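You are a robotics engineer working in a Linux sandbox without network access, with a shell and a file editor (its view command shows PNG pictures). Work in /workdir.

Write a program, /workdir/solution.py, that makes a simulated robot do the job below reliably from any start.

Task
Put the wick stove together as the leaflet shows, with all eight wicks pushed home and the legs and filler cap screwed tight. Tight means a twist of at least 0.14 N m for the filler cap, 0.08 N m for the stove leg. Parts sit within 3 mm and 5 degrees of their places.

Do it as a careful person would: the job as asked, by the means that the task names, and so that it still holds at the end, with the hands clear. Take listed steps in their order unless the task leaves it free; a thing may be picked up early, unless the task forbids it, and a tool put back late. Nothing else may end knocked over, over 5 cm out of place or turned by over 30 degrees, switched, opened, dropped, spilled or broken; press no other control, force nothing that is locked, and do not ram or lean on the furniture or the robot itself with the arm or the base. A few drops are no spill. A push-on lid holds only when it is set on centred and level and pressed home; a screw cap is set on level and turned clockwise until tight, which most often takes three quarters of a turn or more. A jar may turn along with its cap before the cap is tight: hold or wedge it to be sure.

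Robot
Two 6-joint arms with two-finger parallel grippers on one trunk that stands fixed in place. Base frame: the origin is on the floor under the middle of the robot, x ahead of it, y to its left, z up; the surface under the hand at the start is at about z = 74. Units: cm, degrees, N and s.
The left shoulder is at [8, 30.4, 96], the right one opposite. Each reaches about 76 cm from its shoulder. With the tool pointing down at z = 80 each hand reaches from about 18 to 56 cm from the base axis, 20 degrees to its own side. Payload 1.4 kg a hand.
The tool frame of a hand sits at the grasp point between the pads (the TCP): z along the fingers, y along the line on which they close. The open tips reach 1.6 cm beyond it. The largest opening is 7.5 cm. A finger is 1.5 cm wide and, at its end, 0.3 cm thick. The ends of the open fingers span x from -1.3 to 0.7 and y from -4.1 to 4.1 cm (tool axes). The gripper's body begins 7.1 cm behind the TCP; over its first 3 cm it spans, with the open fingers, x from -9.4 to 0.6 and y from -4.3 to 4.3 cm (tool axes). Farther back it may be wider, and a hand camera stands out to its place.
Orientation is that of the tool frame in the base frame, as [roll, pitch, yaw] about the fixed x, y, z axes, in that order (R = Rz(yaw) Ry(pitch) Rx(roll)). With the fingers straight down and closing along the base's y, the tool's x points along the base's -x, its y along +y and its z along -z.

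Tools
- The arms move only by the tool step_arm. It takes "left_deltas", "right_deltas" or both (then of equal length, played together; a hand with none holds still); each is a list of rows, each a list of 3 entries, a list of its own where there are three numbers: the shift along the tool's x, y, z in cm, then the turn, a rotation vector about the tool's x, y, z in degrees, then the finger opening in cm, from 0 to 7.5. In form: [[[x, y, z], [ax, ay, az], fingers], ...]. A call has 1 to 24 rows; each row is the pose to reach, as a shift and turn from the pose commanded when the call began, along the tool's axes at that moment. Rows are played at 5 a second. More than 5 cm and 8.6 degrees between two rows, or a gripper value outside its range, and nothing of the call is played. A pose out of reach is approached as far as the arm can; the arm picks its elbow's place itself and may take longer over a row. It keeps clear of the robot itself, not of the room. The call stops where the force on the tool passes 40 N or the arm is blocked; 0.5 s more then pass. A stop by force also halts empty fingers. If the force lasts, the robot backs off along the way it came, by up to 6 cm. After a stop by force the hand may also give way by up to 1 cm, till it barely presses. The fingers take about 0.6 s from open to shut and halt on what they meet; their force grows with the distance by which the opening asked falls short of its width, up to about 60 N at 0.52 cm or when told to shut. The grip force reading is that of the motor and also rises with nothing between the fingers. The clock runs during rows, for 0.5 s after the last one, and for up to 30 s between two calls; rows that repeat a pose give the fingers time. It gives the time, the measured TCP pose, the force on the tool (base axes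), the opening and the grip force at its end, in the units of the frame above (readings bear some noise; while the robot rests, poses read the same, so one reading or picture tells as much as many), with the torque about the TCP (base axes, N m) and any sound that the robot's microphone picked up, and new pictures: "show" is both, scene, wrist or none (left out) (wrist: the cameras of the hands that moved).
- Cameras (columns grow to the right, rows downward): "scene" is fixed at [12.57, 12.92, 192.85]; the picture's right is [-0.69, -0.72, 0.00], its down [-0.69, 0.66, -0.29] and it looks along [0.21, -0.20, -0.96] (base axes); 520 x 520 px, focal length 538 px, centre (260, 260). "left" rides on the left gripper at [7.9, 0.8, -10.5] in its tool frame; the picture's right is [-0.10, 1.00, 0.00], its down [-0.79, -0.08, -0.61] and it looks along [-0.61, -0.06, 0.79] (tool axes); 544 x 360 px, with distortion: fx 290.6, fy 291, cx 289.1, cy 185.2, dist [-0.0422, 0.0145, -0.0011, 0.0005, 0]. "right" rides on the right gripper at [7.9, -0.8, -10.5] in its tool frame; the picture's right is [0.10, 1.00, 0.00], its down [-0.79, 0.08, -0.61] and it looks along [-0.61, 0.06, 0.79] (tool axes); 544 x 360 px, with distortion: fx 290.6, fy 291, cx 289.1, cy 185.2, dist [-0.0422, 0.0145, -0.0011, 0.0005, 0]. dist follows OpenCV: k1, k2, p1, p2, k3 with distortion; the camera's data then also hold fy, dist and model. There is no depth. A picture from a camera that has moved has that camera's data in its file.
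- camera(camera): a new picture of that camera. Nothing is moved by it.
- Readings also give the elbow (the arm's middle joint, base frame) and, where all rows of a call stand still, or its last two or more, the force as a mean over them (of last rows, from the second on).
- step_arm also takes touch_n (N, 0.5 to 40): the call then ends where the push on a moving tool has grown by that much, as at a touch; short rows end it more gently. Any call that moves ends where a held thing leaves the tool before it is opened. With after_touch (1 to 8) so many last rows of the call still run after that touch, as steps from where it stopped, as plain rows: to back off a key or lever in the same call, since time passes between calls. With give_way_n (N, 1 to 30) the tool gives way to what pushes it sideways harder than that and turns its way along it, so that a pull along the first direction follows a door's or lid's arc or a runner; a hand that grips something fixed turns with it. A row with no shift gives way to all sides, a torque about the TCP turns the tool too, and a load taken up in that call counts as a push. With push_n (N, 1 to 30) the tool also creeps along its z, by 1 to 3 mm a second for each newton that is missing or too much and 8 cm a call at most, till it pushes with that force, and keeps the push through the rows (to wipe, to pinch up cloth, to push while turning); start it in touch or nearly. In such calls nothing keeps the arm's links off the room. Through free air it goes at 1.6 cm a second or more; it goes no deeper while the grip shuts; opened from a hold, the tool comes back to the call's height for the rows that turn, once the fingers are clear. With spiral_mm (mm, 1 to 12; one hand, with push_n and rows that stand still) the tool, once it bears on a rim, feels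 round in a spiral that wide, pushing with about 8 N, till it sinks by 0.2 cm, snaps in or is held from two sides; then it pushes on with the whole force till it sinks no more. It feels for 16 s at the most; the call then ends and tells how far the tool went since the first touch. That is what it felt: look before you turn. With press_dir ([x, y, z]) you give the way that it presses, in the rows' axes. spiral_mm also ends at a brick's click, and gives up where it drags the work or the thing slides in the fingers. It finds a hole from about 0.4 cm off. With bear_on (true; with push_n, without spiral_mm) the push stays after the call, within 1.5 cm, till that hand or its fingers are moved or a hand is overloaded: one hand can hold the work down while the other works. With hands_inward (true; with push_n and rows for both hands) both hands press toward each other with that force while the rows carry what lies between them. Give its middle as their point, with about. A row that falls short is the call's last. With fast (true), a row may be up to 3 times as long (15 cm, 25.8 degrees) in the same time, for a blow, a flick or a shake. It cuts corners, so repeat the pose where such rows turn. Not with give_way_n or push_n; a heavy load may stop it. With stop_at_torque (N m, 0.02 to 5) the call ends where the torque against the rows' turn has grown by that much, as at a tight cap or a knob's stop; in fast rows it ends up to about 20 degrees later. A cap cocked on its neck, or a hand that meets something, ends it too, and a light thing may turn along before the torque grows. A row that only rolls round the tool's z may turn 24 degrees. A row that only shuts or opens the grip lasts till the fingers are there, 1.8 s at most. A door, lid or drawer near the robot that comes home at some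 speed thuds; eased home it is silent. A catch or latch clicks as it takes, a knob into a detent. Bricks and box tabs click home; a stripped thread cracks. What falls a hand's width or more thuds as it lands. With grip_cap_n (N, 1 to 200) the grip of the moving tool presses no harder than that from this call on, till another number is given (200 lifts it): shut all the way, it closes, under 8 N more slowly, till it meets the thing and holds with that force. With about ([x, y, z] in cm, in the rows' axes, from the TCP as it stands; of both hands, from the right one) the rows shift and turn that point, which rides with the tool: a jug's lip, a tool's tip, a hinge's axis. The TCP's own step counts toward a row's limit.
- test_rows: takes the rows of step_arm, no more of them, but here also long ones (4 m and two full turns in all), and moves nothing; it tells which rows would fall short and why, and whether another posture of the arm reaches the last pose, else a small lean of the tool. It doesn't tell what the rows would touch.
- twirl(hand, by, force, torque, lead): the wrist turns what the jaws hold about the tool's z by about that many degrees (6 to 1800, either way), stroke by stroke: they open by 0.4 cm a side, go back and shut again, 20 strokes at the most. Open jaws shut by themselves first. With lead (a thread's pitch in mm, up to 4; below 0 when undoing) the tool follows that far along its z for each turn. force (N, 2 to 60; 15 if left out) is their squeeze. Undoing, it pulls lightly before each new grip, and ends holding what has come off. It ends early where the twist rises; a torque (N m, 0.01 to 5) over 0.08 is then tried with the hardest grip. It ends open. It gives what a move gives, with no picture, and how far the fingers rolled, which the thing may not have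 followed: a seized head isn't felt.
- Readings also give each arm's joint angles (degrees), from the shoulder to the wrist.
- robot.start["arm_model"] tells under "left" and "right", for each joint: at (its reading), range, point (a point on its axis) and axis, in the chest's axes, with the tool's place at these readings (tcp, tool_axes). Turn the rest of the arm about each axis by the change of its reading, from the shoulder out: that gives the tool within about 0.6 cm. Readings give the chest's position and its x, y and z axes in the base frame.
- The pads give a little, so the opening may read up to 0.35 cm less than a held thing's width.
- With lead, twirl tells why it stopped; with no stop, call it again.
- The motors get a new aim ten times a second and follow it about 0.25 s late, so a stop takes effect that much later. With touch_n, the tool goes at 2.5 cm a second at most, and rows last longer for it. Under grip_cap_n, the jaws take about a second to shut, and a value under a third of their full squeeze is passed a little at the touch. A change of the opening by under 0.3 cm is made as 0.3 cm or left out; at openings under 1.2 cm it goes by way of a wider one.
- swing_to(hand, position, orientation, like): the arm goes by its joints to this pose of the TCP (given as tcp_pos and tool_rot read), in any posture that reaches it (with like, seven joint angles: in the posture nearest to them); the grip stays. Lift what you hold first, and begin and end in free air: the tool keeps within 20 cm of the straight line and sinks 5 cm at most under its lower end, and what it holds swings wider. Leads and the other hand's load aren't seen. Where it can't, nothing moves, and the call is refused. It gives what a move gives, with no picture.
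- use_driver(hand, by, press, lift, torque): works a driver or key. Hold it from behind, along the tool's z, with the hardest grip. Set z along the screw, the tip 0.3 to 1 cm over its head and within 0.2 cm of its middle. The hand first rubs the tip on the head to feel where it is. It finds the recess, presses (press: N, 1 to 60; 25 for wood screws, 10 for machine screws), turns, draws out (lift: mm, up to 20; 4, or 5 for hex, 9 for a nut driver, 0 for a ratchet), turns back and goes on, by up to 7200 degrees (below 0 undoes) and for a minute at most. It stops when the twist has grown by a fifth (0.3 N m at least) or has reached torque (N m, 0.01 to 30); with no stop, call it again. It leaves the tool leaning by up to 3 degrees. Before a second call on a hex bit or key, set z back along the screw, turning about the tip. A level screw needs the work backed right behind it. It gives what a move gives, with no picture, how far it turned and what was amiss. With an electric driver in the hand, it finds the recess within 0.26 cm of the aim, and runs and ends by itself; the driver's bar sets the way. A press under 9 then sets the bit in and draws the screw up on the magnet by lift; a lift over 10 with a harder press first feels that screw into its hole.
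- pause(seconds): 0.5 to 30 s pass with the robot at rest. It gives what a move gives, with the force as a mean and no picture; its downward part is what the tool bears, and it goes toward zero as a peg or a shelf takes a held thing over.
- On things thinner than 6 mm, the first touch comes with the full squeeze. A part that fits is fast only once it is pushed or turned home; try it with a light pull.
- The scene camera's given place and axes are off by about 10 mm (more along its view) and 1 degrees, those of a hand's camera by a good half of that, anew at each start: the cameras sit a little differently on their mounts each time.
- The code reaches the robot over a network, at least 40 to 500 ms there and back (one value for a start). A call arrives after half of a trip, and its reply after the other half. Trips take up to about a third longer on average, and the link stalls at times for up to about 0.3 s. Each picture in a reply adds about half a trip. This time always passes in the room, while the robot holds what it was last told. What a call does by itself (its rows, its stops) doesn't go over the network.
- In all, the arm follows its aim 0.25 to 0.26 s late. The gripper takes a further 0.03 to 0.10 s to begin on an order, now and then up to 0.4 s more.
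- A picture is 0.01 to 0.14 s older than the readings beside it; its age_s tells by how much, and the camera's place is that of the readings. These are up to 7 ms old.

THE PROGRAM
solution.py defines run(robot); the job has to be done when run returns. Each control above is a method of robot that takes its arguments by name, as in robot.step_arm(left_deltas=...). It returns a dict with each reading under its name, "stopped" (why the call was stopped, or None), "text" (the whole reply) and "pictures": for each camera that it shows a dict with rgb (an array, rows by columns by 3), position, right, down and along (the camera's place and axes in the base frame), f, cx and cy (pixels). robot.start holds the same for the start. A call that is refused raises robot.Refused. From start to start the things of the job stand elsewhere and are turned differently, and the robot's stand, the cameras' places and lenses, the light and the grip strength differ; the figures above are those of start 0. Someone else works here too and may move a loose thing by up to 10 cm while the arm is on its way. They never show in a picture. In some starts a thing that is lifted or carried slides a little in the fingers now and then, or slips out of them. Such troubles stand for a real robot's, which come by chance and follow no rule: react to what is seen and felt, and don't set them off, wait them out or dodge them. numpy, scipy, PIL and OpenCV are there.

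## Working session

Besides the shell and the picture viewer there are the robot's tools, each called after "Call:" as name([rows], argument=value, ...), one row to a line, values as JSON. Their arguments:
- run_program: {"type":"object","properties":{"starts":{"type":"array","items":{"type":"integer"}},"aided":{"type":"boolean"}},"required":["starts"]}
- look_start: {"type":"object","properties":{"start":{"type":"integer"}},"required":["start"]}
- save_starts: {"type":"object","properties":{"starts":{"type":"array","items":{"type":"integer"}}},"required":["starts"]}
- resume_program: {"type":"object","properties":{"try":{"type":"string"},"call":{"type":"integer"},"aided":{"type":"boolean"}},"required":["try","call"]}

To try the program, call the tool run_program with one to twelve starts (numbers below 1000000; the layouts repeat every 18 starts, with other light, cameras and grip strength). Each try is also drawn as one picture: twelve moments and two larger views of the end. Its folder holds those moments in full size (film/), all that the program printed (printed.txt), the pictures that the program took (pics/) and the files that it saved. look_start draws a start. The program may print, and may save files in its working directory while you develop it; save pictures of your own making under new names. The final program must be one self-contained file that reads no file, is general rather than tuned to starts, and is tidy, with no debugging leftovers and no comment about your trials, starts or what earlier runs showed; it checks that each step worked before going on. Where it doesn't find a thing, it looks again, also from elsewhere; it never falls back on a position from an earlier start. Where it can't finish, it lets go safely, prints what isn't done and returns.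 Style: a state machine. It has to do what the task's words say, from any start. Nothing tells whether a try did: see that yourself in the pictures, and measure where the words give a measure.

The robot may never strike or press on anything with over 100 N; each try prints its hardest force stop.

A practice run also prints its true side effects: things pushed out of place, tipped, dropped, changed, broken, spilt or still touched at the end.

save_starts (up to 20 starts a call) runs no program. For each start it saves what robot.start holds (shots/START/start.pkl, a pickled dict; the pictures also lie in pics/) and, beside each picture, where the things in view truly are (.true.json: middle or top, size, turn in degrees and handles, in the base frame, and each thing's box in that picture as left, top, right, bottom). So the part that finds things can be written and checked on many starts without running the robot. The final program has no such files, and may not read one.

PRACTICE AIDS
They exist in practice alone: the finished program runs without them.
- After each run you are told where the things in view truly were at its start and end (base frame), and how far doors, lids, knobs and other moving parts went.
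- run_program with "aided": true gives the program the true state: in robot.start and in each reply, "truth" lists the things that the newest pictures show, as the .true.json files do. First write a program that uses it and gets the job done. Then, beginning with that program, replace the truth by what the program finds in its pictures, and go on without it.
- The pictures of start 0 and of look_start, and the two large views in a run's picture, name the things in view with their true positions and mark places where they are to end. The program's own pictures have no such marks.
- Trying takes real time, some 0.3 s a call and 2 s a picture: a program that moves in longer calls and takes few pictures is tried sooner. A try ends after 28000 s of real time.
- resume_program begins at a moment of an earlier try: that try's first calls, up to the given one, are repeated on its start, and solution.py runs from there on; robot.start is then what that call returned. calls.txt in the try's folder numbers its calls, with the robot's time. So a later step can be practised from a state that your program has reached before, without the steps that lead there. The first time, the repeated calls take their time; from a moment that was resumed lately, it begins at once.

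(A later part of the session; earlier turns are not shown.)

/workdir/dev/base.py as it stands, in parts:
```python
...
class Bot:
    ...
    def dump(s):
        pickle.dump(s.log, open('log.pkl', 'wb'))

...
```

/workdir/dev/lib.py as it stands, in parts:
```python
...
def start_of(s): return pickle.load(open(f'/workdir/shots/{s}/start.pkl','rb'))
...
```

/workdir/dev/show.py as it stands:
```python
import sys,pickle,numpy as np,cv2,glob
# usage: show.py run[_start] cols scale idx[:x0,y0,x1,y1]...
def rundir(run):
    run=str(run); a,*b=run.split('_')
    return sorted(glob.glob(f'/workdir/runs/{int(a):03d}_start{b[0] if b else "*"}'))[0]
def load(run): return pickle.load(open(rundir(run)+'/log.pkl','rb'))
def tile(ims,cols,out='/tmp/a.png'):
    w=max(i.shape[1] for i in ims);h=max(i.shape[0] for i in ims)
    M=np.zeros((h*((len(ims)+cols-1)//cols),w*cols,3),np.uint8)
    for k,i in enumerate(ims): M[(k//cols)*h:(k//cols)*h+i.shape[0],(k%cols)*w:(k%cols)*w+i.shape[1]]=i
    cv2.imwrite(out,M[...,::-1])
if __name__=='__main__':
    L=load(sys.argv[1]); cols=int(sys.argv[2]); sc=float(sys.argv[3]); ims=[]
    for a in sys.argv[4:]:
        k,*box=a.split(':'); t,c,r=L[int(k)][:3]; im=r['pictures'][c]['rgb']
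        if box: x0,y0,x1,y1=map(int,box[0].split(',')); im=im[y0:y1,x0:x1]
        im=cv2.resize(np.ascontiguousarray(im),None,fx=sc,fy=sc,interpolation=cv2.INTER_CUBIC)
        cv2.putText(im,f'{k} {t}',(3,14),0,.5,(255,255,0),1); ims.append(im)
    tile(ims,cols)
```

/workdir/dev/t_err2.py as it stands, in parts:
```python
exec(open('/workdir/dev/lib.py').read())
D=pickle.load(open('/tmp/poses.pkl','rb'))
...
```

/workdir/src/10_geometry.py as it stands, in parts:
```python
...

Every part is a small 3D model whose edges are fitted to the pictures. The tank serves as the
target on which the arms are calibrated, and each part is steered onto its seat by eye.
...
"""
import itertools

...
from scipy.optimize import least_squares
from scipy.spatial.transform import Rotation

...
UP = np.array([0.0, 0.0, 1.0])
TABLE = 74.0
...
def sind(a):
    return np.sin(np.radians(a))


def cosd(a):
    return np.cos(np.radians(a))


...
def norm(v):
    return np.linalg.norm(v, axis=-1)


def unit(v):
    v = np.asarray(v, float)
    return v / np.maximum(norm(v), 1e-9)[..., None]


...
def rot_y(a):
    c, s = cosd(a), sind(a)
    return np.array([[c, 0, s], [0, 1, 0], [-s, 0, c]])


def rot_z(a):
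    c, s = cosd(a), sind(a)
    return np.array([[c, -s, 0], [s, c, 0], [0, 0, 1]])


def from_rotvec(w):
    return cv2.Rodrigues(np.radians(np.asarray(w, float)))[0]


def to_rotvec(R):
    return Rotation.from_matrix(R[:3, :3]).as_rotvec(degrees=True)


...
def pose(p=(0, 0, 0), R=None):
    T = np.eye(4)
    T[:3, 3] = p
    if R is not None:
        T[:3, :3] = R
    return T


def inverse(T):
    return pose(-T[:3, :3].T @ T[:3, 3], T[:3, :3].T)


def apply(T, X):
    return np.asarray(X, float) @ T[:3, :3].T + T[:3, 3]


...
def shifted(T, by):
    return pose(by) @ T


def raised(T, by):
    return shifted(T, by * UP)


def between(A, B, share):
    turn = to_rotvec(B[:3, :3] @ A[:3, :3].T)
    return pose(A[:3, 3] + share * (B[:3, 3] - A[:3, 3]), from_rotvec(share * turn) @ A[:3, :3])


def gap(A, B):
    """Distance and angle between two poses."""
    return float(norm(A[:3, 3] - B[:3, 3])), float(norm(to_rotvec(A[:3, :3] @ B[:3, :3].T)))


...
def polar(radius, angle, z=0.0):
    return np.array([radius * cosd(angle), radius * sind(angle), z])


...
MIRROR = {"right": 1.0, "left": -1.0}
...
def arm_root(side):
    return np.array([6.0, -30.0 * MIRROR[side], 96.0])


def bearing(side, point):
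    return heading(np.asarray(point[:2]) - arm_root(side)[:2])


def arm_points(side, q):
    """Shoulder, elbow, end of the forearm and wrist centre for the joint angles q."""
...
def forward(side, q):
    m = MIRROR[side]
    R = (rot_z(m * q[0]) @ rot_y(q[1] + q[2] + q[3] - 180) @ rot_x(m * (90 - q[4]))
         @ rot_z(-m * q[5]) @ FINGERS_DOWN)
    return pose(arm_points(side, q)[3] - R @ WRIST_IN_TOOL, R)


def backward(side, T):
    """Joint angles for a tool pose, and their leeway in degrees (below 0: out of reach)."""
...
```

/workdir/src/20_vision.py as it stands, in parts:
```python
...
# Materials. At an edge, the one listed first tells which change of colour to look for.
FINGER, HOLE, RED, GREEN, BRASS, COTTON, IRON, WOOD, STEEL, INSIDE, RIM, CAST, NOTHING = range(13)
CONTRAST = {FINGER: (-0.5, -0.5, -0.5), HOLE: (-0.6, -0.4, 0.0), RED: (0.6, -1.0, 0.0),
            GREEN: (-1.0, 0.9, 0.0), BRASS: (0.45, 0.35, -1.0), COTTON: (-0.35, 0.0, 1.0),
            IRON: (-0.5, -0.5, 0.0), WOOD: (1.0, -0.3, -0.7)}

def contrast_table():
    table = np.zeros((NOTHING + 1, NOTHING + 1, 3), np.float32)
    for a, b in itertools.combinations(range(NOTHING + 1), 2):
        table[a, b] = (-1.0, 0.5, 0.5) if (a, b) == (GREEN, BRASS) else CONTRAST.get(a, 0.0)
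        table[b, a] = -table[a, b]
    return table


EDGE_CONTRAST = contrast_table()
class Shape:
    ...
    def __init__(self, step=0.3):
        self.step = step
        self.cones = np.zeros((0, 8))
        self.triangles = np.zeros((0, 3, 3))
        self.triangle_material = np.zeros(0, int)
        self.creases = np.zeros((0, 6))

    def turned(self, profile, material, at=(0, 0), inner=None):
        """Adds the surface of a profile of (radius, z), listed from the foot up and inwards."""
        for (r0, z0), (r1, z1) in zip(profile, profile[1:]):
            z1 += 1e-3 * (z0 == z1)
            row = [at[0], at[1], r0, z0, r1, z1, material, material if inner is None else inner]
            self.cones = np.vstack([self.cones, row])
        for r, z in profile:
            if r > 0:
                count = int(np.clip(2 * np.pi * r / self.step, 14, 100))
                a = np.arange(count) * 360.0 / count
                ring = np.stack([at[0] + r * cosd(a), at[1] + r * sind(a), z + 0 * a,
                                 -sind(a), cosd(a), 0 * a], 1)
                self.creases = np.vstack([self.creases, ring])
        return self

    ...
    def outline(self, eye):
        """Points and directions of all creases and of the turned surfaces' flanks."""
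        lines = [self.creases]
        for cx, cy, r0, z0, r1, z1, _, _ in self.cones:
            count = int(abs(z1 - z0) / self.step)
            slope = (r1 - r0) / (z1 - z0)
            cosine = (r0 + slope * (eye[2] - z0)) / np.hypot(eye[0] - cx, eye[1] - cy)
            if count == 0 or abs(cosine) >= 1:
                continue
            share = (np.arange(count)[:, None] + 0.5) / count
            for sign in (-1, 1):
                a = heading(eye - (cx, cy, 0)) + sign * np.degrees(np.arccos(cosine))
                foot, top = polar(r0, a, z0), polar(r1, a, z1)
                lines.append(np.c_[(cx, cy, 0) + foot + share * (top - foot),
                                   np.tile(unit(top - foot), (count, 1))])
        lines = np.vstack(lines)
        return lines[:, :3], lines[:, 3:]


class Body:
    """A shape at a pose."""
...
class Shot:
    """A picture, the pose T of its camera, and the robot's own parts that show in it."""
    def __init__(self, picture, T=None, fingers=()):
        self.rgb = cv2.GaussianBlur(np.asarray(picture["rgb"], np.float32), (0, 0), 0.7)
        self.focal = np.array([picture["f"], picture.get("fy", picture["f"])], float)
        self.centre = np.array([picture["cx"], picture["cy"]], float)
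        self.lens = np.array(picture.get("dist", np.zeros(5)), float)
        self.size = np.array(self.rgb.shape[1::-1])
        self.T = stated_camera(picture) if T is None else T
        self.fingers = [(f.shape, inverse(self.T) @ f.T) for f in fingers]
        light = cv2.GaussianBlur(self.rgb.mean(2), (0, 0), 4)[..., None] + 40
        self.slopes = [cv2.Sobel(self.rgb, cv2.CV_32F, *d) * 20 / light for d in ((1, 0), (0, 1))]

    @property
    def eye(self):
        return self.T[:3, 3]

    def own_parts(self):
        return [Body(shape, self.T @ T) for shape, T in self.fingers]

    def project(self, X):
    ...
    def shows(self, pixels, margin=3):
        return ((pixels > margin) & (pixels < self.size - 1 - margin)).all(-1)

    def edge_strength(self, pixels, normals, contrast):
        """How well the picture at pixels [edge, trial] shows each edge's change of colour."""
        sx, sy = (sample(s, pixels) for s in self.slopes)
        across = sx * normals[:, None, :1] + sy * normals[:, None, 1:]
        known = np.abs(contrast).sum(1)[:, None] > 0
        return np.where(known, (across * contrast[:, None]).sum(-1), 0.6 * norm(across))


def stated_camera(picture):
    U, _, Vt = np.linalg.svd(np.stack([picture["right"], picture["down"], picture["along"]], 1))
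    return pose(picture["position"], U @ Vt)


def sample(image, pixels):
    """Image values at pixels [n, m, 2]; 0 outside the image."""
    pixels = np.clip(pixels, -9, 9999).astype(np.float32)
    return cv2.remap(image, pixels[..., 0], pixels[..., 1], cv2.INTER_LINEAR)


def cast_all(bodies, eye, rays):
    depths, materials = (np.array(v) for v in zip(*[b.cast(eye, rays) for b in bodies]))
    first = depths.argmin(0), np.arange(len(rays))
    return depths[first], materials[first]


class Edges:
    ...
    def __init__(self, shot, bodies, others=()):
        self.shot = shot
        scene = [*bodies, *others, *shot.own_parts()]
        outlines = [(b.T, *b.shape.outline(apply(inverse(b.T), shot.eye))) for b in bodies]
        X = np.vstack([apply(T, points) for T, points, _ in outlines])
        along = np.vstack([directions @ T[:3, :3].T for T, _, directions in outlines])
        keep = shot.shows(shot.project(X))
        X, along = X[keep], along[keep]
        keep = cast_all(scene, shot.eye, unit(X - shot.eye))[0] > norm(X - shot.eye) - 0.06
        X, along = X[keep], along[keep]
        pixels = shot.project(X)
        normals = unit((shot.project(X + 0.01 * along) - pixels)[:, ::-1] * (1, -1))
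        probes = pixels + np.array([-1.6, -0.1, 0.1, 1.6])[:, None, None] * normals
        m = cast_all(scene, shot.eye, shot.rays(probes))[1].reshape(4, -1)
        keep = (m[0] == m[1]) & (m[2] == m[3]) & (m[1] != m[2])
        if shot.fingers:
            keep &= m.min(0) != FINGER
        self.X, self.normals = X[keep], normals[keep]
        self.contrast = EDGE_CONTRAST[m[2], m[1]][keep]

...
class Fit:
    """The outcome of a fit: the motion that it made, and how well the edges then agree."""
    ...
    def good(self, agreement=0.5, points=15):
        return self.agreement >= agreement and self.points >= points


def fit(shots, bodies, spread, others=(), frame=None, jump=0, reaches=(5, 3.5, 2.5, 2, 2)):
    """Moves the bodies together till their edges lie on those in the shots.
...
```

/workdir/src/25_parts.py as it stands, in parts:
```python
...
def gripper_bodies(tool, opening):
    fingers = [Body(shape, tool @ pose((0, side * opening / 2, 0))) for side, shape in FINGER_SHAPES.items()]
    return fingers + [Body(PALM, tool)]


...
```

View /tmp/a.png

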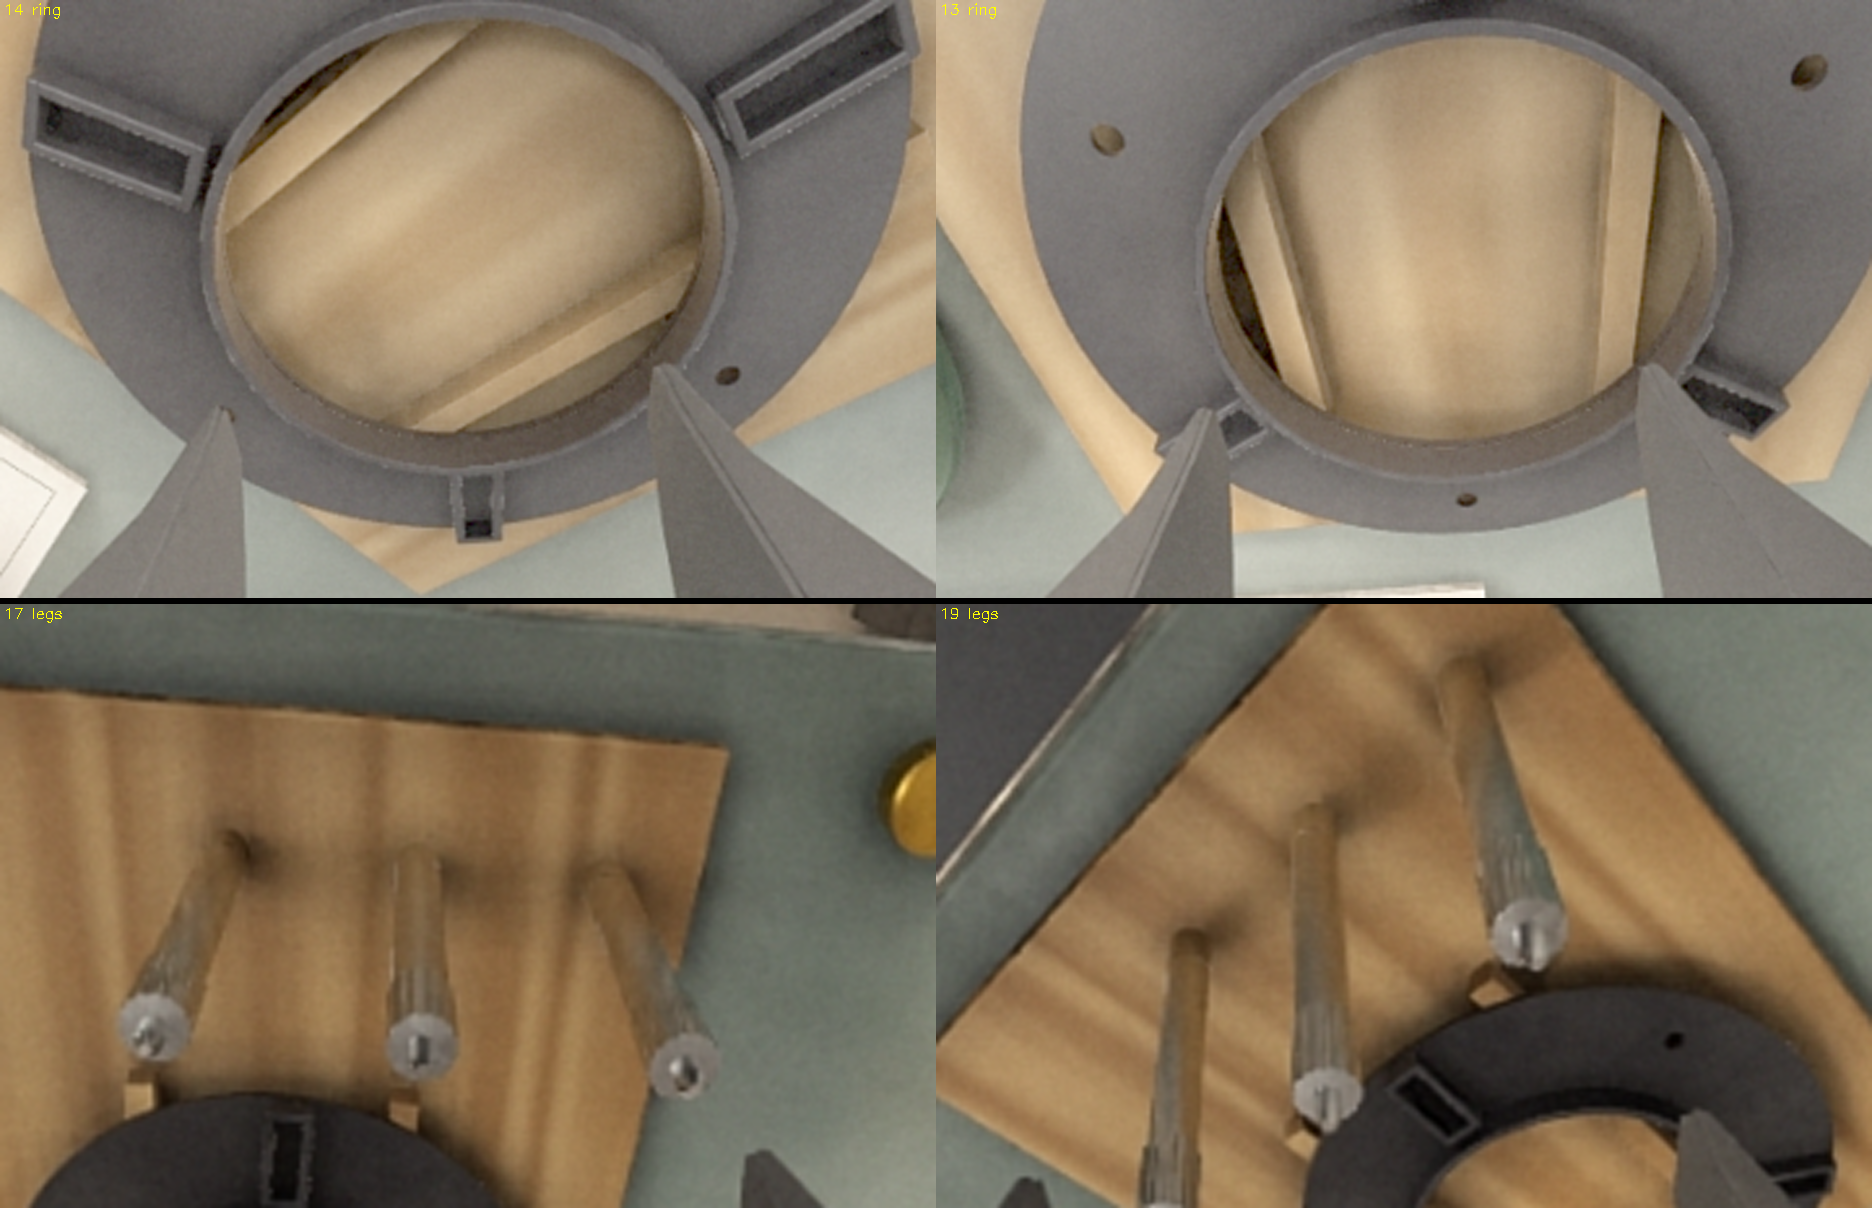

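```bash
cd /workdir && cat > src/30_hands.py <<'E'
# ---------------------------------------------------------------------------------------------
# The hands
# ---------------------------------------------------------------------------------------------


class Trouble(Exception):
    """A step did not work out."""


class Link:
    """The robot, and the newest of its readings."""

    def __init__(self, robot):
        self.robot, self.state = robot, dict(robot.start)

    def call(self, control, **arguments):
        try:
            reply = getattr(self.robot, control)(**arguments)
        except self.robot.Refused as refusal:
            raise Trouble(f"{control} was refused: {refusal}") from refusal
        self.state.update(reply)
        return reply

    def picture(self, camera):
        return self.call("camera", camera=camera)["pictures"][camera]


# An arm's errors: six joint offsets, the sag of three joints, and the tool's shift and turn.
USUAL_ERRORS = np.array([0, 0, 0, 0, 0, 0, 0.3, 0.15, 0.35, 0.1, 0, -0.2, 0, 0, 0], float)
ERROR_SPREAD = np.array([1, 1.2, 0.9, 2, 1.6, 1.6, 0.7, 0.25, 0.25, 0.15, 0.12, 0.15, 0.3, 0.3, 0.3])
WIDEST = 7.5


def true_pose(side, read, errors):
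    """Where the tool is when it reads as given."""
    q = backward(side, read)[0]
    out = norm((np.vstack([arm_points(side, q), read[:3, 3]]) - arm_root(side))[:, :2])
    hand = 0.6 * out[3] + 0.4 * out[4]
    levers = np.array([(out[1] + out[2] + 2 * hand) / 100 - 1,
                       (0.3 * out[2] + 0.7 * hand - out[1]) / 25 - 1, (hand - out[2]) / 10])
    bent = q + errors[:6] + np.r_[0, errors[6:9] * levers, 0, 0]
    return forward(side, bent) @ inverse(forward(side, q)) @ read @ pose(errors[9:12], from_rotvec(errors[12:]))


def line(A, B, step=1.0, turn=4.0):
    """Poses along the straight way from A to B, without A."""
    distance, angle = gap(A, B)
    count = int(max(1, np.ceil(distance / step), np.ceil(angle / turn)))
    return [between(A, B, k / count) for k in range(1, count + 1)]


class Hand:
    """One arm with its gripper and camera. It is steered by true poses, not by readings."""

    def __init__(self, link, side):
        self.link, self.side = link, side
        self.errors = USUAL_ERRORS.copy()
        self.mount = inverse(self.read) @ stated_camera(link.state["pictures"][side])
        self.aim, self.lag = self.read, np.eye(4)
        self.asked = WIDEST
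        self.load, self.hold = None, None

    @property
    def read(self):
        turn = Rotation.from_euler("xyz", self.link.state[self.side + "_tool_rot"], degrees=True)
        return pose(self.link.state[self.side + "_tcp_pos"], turn.as_matrix())

    @property
    def tool(self):
        return true_pose(self.side, self.read, self.errors)

    @property
    def opening(self):
        return self.link.state[self.side + "_opening"]

    @property
    def force(self):
        return np.array(self.link.state[self.side + "_force"])

    def reading_for(self, T):
        read = T
        for _ in range(2):
            read = T @ inverse(true_pose(self.side, read, self.errors)) @ read
        return read

    def joints_for(self, T):
        return backward(self.side, self.reading_for(T))

    def pose_for(self, q):
        return true_pose(self.side, forward(self.side, q), self.errors)

    def shot(self):
        picture, tool = self.link.picture(self.side), self.tool
        return Shot(picture, tool @ self.mount, gripper_bodies(tool, self.opening))

    def note_lag(self):
        """In free air the soft arm rests a little off its aim; later aims allow for that."""
        self.lag = inverse(self.read) @ self.aim

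    def send(self, aims, **options):
        rows = []
        for aim in aims:
            delta = inverse(self.aim) @ aim
            rows.append([delta[:3, 3].tolist(), to_rotvec(delta).tolist(), float(self.asked)])
        reply = self.link.call("step_arm", **{self.side + "_deltas": rows}, **options)
        self.aim = self.read if reply["stopped"] or "push_n" in options else aims[-1]
        if self.load:
            self.load.T = self.tool @ self.hold
        return reply

    def follow(self, path, step=4.0, turn=8.0, rest=0, **options):
        """Runs through the poses, at most a step and a turn in a row. Tells why it stopped."""
        fine = [self.aim]
        for T in path:
            fine += line(fine[-1], self.reading_for(T) @ self.lag, step / 4, turn / 4)
        aims = [self.aim]
        for here, ahead in zip(fine[1:], fine[2:]):
            distance, angle = gap(aims[-1], ahead)
            if distance > step or angle > turn:
                aims.append(here)
        aims = aims[1:] + [fine[-1]] * (1 + rest)
        for first in range(0, len(aims), 20):
            stopped = self.send(aims[first:first + 20], **options)["stopped"]
            if stopped:
                return stopped
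        return None

    def glide(self, path, step=4.0, within=0.3):
        """Runs through free air and settles on the last pose."""
        for _ in range(4):
            self.note_lag()
            stopped = self.follow(path, step, rest=1)
            distance, angle = gap(self.tool, path[-1])
            if stopped or distance > 3 or angle > 8:
                raise Trouble(f"the {self.side} arm was held up: {stopped}")
            if distance < within and angle < 6 * within:
                break
            path = path[-1:]
        self.note_lag()

    def grip(self, opening, **options):
        self.asked = float(np.clip(opening, 0, WIDEST))
        self.send([self.aim] * 3, **options)
        return self.opening
E
cat > src/35_room.py <<'E'
# ---------------------------------------------------------------------------------------------
# Keeping clear of things
# ---------------------------------------------------------------------------------------------


class Solid:
    """Upright tubes (x, y, inner radius, outer radius, foot, top) and boxes (low, high)."""

    def __init__(self, tubes=(), boxes=()):
        self.tubes = np.array(tubes, float).reshape(-1, 6)
        self.boxes = np.array(boxes, float).reshape(-1, 2, 3)
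        corners = [(np.hypot(x, y) + outer, 0, z) for x, y, _, outer, *ends in self.tubes for z in ends]
        self.extent = norm(np.array(corners + list(np.abs(self.boxes).max(1)))).max()

    def distance(self, P):
        beyond = []
        for x, y, inner, outer, foot, top in self.tubes:
            r = np.hypot(P[:, 0] - x, P[:, 1] - y)
            wall = np.maximum(r - outer, inner - r) if inner else r - outer
            beyond.append(np.stack([wall, np.maximum(foot - P[:, 2], P[:, 2] - top)], 1))
        beyond += [np.maximum(low - P, P - high) for low, high in self.boxes]
        return np.min([norm(np.maximum(d, 0)) + np.minimum(d.max(1), 0) for d in beyond], 0)


def beads(a, b, radius, count, last_radius=None):
    """A row of balls (x, y, z, radius)."""
    return np.linspace([*a, radius], [*b, radius if last_radius is None else last_radius], count)


def finger_balls():
    """Balls that fill the finger on the side of +y, with its pad at y = 0."""
    balls = []
    for z, back, thick in [(1.45, -0.75, 0.3), (1.0, -1.2, 0.38), (0.4, -1.75, 0.5), (-0.3, -2.35, 0.62),
                           (-1.1, -3.1, 0.75), (-2.1, -4.0, 1.15), (-3.3, -5.1, 1.65), (-4.9, -7.6, 2.3)]:
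        r = thick / 2
        balls.append(beads((0.55 - r, r, z), (back + r, r, z), r, int(min(5, (0.55 - back) / thick))))
    return np.vstack(balls)


FINGER_BALLS = finger_balls()
PALM_BALLS = np.vstack(
    [beads((x, -3.8, -7.6), (x, 3.8, -7.6), 1.7, 5) for x in (-0.6, -3.1, -5.6, -8.0)]
    + [beads((-4.4, 0, -10), (-4.4, 0, -16.6), 3.5, 4, 4.0), beads((0, 0, -12), (7, 0, -11.6), 1.0, 5),
       beads((8.5, -0.7, -11.3), (8.5, 0.7, -11.3), 2.0, 2)])
TRUNK = Solid(tubes=[(6, y, 0, 5.0, 88, 101) for y in (-30, 30)], boxes=[((-15, -42, 0), (12.5, 42, 90))])


def arm_balls(side, tool, opening):
    """Balls that fill the fingers, the hand and the forearm, in that order."""
    finger = FINGER_BALLS + (0, opening / 2, 0, 0)
    balls = np.vstack([finger, finger * (1, -1, 1, 1), PALM_BALLS])
    balls[:, :3] = apply(tool, balls[:, :3])
    q = backward(side, tool)[0]
    _, elbow, knuckle, wrist = arm_points(side, q)
    motor = wrist + 6.5 * rot_z(MIRROR[side] * q[0]) @ rot_y(q[1] + q[2] + q[3] - 180)[:, 0]
    return np.vstack([balls, beads(wrist, motor, 4.0, 3), beads(knuckle, elbow, 4.8, 7)])


class Room:
    """All that stands on the table, as far as it is known, and the two hands."""

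    def __init__(self, hands):
        self.hands, self.things = hands, []

    def other(self, hand):
        return next(h for h in self.hands if h is not hand)

    def standing(self, without=()):
        held = [h.load for h in self.hands]
        return [t for t in self.things if t not in held and t not in without]

    def distance(self, points, things, limit=5.0):
        """From each of the points to the nearest of the things or the table, up to a limit."""
        least = np.minimum(points[:, 2] - TABLE, limit)
        for thing in things:
            near = np.flatnonzero(norm(points - thing.place) < thing.solid.extent + limit)
            if len(near):
                distances = thing.solid.distance(apply(inverse(thing.T), points[near]))
                least[near] = np.minimum(least[near], distances)
        return least

    def clearance(self, hand, tools, opening, without=(), load=None, other_arm=True):
        """The least gap round an arm at the tool poses; load holds points carried by the tool.

        The hand and forearm need a wider berth than the fingers, so their gaps count for less.
        """
        balls = np.stack([arm_balls(hand.side, T, opening) for T in tools])
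        balls[:, 2 * len(FINGER_BALLS):, 3] += 0.6
        if load is not None:
            carried = np.stack([np.c_[apply(T, load), np.zeros(len(load))] for T in tools])
            balls = np.concatenate([carried, balls], 1)
        points, radii = balls[..., :3].reshape(-1, 3), balls[..., 3].ravel()
        least = (self.distance(points, self.standing(without), 9.0) - radii).min()
        front = balls[:, :-6].reshape(-1, 4)
        least = min(least, (TRUNK.distance(front[:, :3]) - front[:, 3]).min() - 1.0)
        if other_arm:
            other = self.other(hand)
            least = min(least, arms_apart(balls, arm_balls(other.side, other.tool, other.opening)) - 2.0)
        return least

    def route(self, hand, goal, berth=1.5):
        """Tool poses that lead through free air to the goal, or None."""
        load = None if hand.load is None else apply(hand.hold, hand.load.kind.hull)
        opening = max(hand.opening, hand.asked)
        ends = [hand.tool, goal]
        tight = [self.clearance(hand, [T], opening, load=load) for T in ends]

        def free(path):
            for T in path[::2]:
                need = min([berth] + [c - 0.15 + 0.2 * gap(T, E)[0] for c, E in zip(tight, ends)])
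                if self.clearance(hand, [T], opening, load=load) < need:
                    return False
            return True

        for vias in self.detours(hand, *ends):
            stops = [hand.joints_for(T) for T in [ends[0], *vias, goal]]
            if all(leeway > 1 for _, leeway in stops[1:-1]):
                path = [hand.pose_for(q) for (a, _), (b, _) in zip(stops, stops[1:])
                        for q in np.linspace(a, b, 2 + int(np.abs((b - a) * (1, 1, 1, 0.6, 0.4, 0.3)).max()))]
                if free(path):
                    return path[:-1] + [goal]
        return None

    @staticmethod
    def detours(hand, start, goal):
        """Ways round, from the plainest on: each a list of poses to pass through."""
        def lifted(T, height, inward):
            for extra in range(0, 20, 3):
                back = polar(-inward - extra, bearing(hand.side, T[:3, 3]), max(0, height - T[2, 3]))
                if backward(hand.side, shifted(T, back))[1] > 6:
                    break
            return shifted(T, back)

        yield []
        lowest, highest = sorted([start[2, 3], goal[2, 3]])
        for inward in (0, 8):
            for height in np.arange(lowest + 3, max(highest, 108) + 4, 4):
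                yield [lifted(start, height, inward), lifted(goal, height, inward)]
        chance = np.random.default_rng(0)
        for _ in range(40):
            yield [shifted(T, chance.uniform((-12, -12, 0), (6, 12, 18))) for T in (start, goal)]

    def travel(self, hand, goal, within=0.3):
        path = self.route(hand, goal)
        if path is None:
            raise Trouble(f"the {hand.side} hand has no free way")
        hand.glide(path, 3.0 if hand.load else 4.0, within)


def arms_apart(A, B):
    A, B = A.reshape(-1, 4), B.reshape(-1, 4)
    A, B = A[A[:, 3] > 0.3], B[B[:, 3] > 0.3]
    return (cdist(A[:, :3], B[:, :3]) - A[:, 3:] - B[:, 3]).min()
E
sed -i 's/^from scipy.spatial.transform import Rotation/from scipy.spatial.distance import cdist\nfrom scipy.spatial.transform import Rotation/' src/10_geometry.py
python3 - <<'E'
exec(open('/workdir/dev/lib.py').read())
print(len(FINGER_BALLS),len(PALM_BALLS))
L=load(4)
def crop(i,box,sc,g=1):
    t,c,r=L[i]; im=r['pictures'][c]['rgb'][box[1]:box[3],box[0]:box[2]]
    im=(255*(im/255.)**g).astype(np.uint8)
    im=cv2.resize(np.ascontiguousarray(im),None,fx=sc,fy=sc,interpolation=cv2.INTER_CUBIC); cv2.putText(im,f'{i} {t}',(3,14),0,.5,(255,255,0),1); return im
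tile([crop(27,(190,0,390,170),3),crop(39,(190,0,390,170),3),crop(40,(190,0,390,170),3),crop(32,(220,40,340,140),5),crop(35,(200,20,350,150),4),crop(31,(170,0,390,190),2.7)],3)
E
```

```text
29 31
```

View /tmp/a.png

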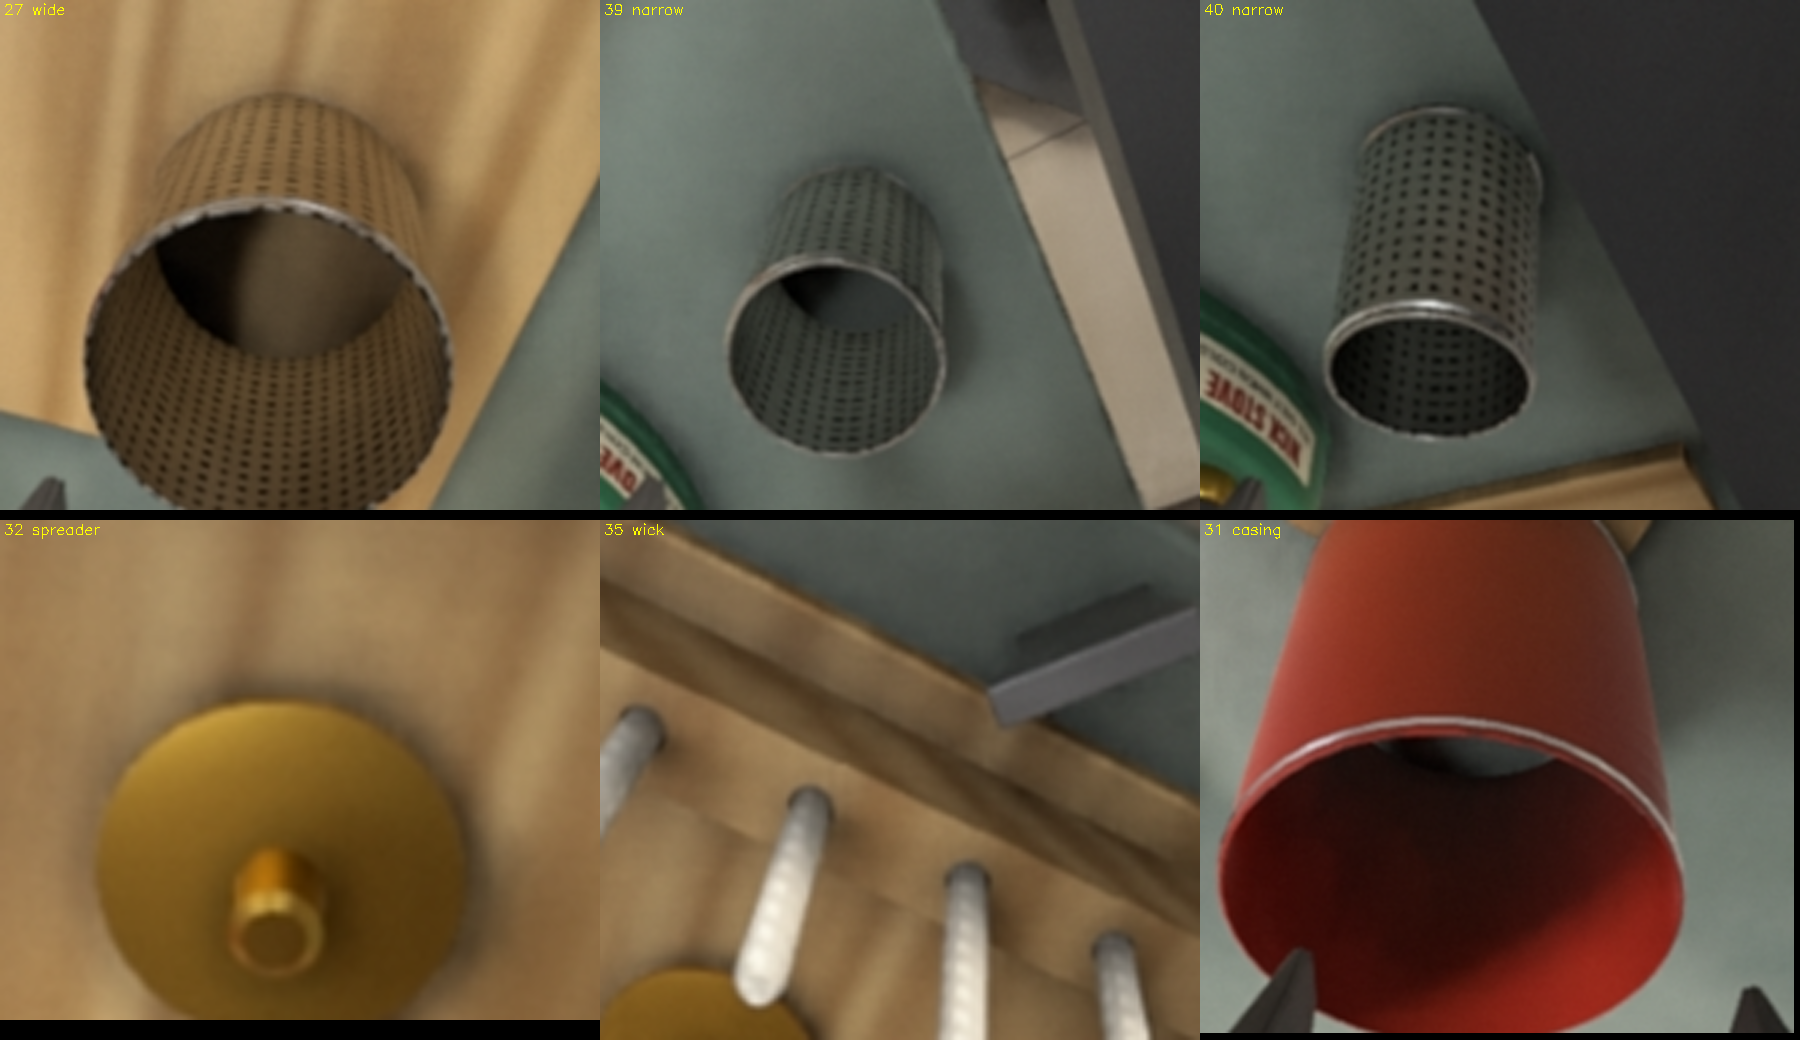

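```bash
cd /workdir && python3 - <<'E'
s=open('/workdir/src/20_vision.py').read()
s=s.replace("""FINGER, HOLE, RED, GREEN, BRASS, COTTON, IRON, WOOD, STEEL, INSIDE, RIM, CAST, NOTHING = range(13)""",
"""FINGER, HOLE, COTTON, RED, GREEN, BRASS, PAPER, LIP, INSIDE, IRON, MESH, STEEL, WOOD, NOTHING = range(14)""")
s=s.replace("""CONTRAST = {FINGER: (-0.5, -0.5, -0.5), HOLE: (-0.6, -0.4, 0.0), RED: (0.6, -1.0, 0.0),
            GREEN: (-1.0, 0.9, 0.0), BRASS: (0.45, 0.35, -1.0), COTTON: (-0.35, 0.0, 1.0),
            IRON: (-0.5, -0.5, 0.0), WOOD: (1.0, -0.3, -0.7)}""",
"""CONTRAST = {FINGER: (-0.5, -0.5, -0.5), HOLE: (-0.6, -0.4, 0.0), COTTON: (0.0, 0.0, 1.0),
            RED: (0.6, -1.0, 0.0), GREEN: (-1.0, 0.9, 0.0), BRASS: (0.45, 0.35, -1.0),
            PAPER: (0.3, 0.3, 0.3), LIP: (0.4, 0.4, 0.4), INSIDE: (-0.4, -0.4, -0.2),
            IRON: (-0.5, -0.5, 0.0), MESH: (-0.4, -0.4, -0.2), WOOD: (1.0, -0.3, -0.7)}
BRIGHT_LINE = (0.0, 0.0, 0.0, 1.0)""")
s=s.replace("""    table = np.zeros((NOTHING + 1, NOTHING + 1, 3), np.float32)""","""    table = np.zeros((NOTHING + 1, NOTHING + 1, 4), np.float32)""")
s=s.replace("""        table[a, b] = (-1.0, 0.5, 0.5) if""","""        table[a, b, :3] = (-1.0, 0.5, 0.5) if""")
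s=s.replace("""        self.creases = np.zeros((0, 6))

""","""        self.creases = np.zeros((0, 6))
        self.glints = np.zeros((0, 6))

    def circle(self, radius, z, at=(0, 0)):
        count = int(np.clip(2 * np.pi * radius / self.step, 14, 100))
        a = np.arange(count) * 360.0 / count
        return np.stack([at[0] + radius * cosd(a), at[1] + radius * sind(a), z + 0 * a,
                         -sind(a), cosd(a), 0 * a], 1)

    def bead(self, radius, z):
        \"\"\"Adds a rolled rim, which shows as a bright line.\"\"\"
        self.glints = np.vstack([self.glints, self.circle(radius, z)])
        return self

""",1)
s=s.replace("""        for r, z in profile:
            if r > 0:
                count = int(np.clip(2 * np.pi * r / self.step, 14, 100))
                a = np.arange(count) * 360.0 / count
                ring = np.stack([at[0] + r * cosd(a), at[1] + r * sind(a), z + 0 * a,
                                 -sind(a), cosd(a), 0 * a], 1)
                self.creases = np.vstack([self.creases, ring])
        return self""","""        self.creases = np.vstack([self.creases] + [self.circle(r, z, at) for r, z in profile if r and creased])
        return self""")
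s=s.replace("def turned(self, profile, material, at=(0, 0), inner=None):","def turned(self, profile, material, at=(0, 0), inner=None, creased=True):")
s=s.replace('''        """Points and directions of all creases and of the turned surfaces' flanks."""
        lines = [self.creases]''','''        """Points and directions of all glints, all creases and the turned surfaces' flanks."""
        lines = [self.glints, self.creases]''')
s=s.replace("""        self.slopes = [cv2.Sobel(self.rgb, cv2.CV_32F, *d) * 20 / light for d in ((1, 0), (0, 1))]
""","""        self.slopes = [cv2.Sobel(self.rgb, cv2.CV_32F, *d) * 20 / light for d in ((1, 0), (0, 1))]
        self.relief = self.rgb.min(2) * 100 / light[..., 0]
""")
s=s.replace("""        known = np.abs(contrast).sum(1)[:, None] > 0
        return np.where(known, (across * contrast[:, None]).sum(-1), 0.6 * norm(across))
""","""        known = np.abs(contrast).sum(1)[:, None] > 0
        strength = np.where(known, (across * contrast[:, None, :3]).sum(-1), 0.6 * norm(across))
        glint = contrast[:, 3] > 0
        if glint.any():
            a, b, c = (sample(self.relief, pixels[glint] + d * normals[glint, None]) for d in (-2, 0, 2))
            strength[glint] = b - 0.5 * (a + c) - 0.25 * np.abs(a - c)
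        return strength
""")
s=s.replace("""        keep = shot.shows(shot.project(X))
        X, along = X[keep], along[keep]
        keep = cast_all(scene, shot.eye, unit(X - shot.eye))[0] > norm(X - shot.eye) - 0.06
        X, along = X[keep], along[keep]
""","""        glint = np.concatenate([np.arange(len(o[1])) < len(b.shape.glints) for b, o in zip(bodies, outlines)])
        keep = shot.shows(shot.project(X))
        X, along, glint = X[keep], along[keep], glint[keep]
        keep = cast_all(scene, shot.eye, unit(X - shot.eye))[0] > norm(X - shot.eye) - 0.06
        X, along, glint = X[keep], along[keep], glint[keep]
""")
s=s.replace("""        keep = (m[0] == m[1]) & (m[2] == m[3]) & (m[1] != m[2])
""","""        keep = (m[0] == m[1]) & (m[2] == m[3]) & (m[1] != m[2]) | glint
""")
s=s.replace("""        self.contrast = EDGE_CONTRAST[m[2], m[1]][keep]""","""        self.contrast = np.where(glint[:, None], BRIGHT_LINE, EDGE_CONTRAST[m[2], m[1]])[keep]""")
s+='''
def match(shots, bodies, spread, enough=0.7, tries=5, frame=None, **options):
    """Fits from several starting poses within the spread and keeps the best outcome."""
    frame = pose(bodies[0].place) if frame is None else frame
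    start, best = [b.T for b in bodies], Fit(np.eye(4), -1.0, 0)
    chance = np.random.default_rng(1)
    for attempt in range(tries):
        x = chance.uniform(-1, 1, 6) * spread * (attempt > 0)
        nudge = frame @ pose(x[:3], from_rotvec(x[3:])) @ inverse(frame)
        for b, T in zip(bodies, start):
            b.T = nudge @ T
        outcome = fit(shots, bodies, spread, frame=nudge @ frame, **options)
        if outcome.agreement > best.agreement:
            best = Fit(outcome.motion @ nudge, outcome.agreement, outcome.points)
        if best.agreement >= enough:
            break
    for b, T in zip(bodies, start):
        b.T = best.motion @ T
    return best

'''
open('/workdir/src/20_vision.py','w').write(s)
s=open('/workdir/src/30_hands.py').read()
s+='''
    def find_mount(self, shots):
        """Finds how the camera sits on the gripper, from the open fingers in its pictures."""
        views = [shot.from_pose(self.mount) for shot in shots]
        *fingers, palm = gripper_bodies(np.eye(4), WIDEST)
        outcome = match(views, fingers, [0.45, 0.45, 0.45, 0.4, 0.4, 0.4], 0.8, 8, pose(self.mount[:3, 3]),
                        others=[palm], jump=24, reaches=(10, 6, 4, 3, 2, 2))
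        if outcome.good(0.6):
            self.mount = inverse(outcome.motion) @ self.mount
        return outcome.good(0.6)


def calibrate(hands, sightings, tank):
    """Finds the arms' errors and the tank's pose from (hand, reading, tank in its camera)."""
    def unpack(x):
        errors = dict(zip(hands, USUAL_ERRORS + x[3:].reshape(2, -1) * ERROR_SPREAD))
        return tank @ pose((x[0], x[1], 0), rot_z(x[2])), errors

    def misfit(x):
        T, errors = unpack(x)
        parts = [x[:3] / (3, 3, 6), x[3:]]
        for hand, read, seen in sightings:
            off = inverse(raised(T, 8)) @ true_pose(hand.side, read, errors[hand]) @ hand.mount @ seen
            parts += [apply(off, 8 * UP) / 0.15, to_rotvec(off) / 0.3]
        return np.concatenate(parts)

    start = np.zeros(3 + 2 * len(USUAL_ERRORS))
    T, errors = unpack(least_squares(misfit, start, loss="soft_l1", f_scale=2, max_nfev=12, ftol=1e-3).x)
    for hand in hands:
        hand.errors = errors[hand]
    return T
'''
open('/workdir/src/30_hands.py','w').write(s)
s=open('/workdir/src/20_vision.py').read()
s=s.replace("""    def own_parts(self):""","""    def from_pose(self, T, fingers=()):
        \"\"\"The same picture with its camera at another pose.\"\"\"
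        shot = copy.copy(self)
        shot.T, shot.fingers = T, [(f.shape, inverse(T) @ f.T) for f in fingers]
        return shot

    def own_parts(self):""")
open('/workdir/src/20_vision.py','w').write(s)
E
sed -i 's/^import itertools/import copy\nimport itertools/' src/10_geometry.py
cat >> dev/lib.py <<'E'
class FakeLink:
    def __init__(s,r): s.state=r
def truth_of(r,name): return [t for t in r['truth'] if t['name']==name]
def calibrated(L,T0,start,tags=('tank','cal')):
    """hands calibrated from the tank views of a log; returns shot(i)"""
    link=FakeLink(start); H={h:Hand(link,h) for h in ('left','right')}; sight=[]
    def shot(i):
        t,c,r=L[i][:3]; link.state=r; h=H[c]; tool=h.tool
        return Shot(r['pictures'][c],tool@h.mount,gripper_bodies(tool,h.opening))
    for h in H.values():
        idx=[i for i,(t,c,r) in enumerate(L) if c==h.side and t in tags]
        op=[i for i,(t,c,r) in enumerate(L) if c==h.side and r[c+'_opening']>7.4]
        if op: h.find_mount([shot(i) for i in op[:4]])
        for i in idx:
            s=shot(i); b=Body(TANK,T0.copy()); F=match([s],[b],[1,1,1,3,3,3],.75,6,pose(b.place+8*UP),jump=40,reaches=(8,5,3.5,2.5,2,2))
            if F.agreement>.7: sight.append((h,h.read,inverse(s.T)@b.T))
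    T=calibrate(list(H.values()),sight,T0); print('tank moved',(inverse(T0)@T)[:3,3],to_rotvec(inverse(T0)@T),len(sight))
    return shot,T@inverse(T0),H
E
cat > dev/t_parts.py <<'E'
exec(open('/workdir/dev/lib.py').read())
L=load(4); st=start_of(0); tr=json.load(open('/workdir/shots/0/pics/000_scene.true.json'))['things']
t=tr[0]; T0=pose([*t['centre'][:2],74],rot_z(t['yaw']+90))
t0=time.time(); shot,M,H=calibrated(L,T0,st); print(time.time()-t0)
def at(name,z,k=0):
    t=[t for t in tr if t['name']==name][k]; return M@pose([*t['centre'][:2],z],rot_z(t['yaw']+90))
pickle.dump(({i:shot(i) for i in range(len(L)) if L[i][1]!='scene'},{n:at(n,z) for n,z in [('top ring',76.2),('wide pierced sleeve',75),('narrow pierced sleeve',74),('burner casing',74.6),('flame spreader',75),('cotton wick',75),('pan rest',74)]}),open('/tmp/r4.pkl','wb'))
E
python3 dev/t_parts.py
```

```text
tank moved [0.7  0.45 0.  ] [0.   0.   0.79] 18
5.7703163623809814
```

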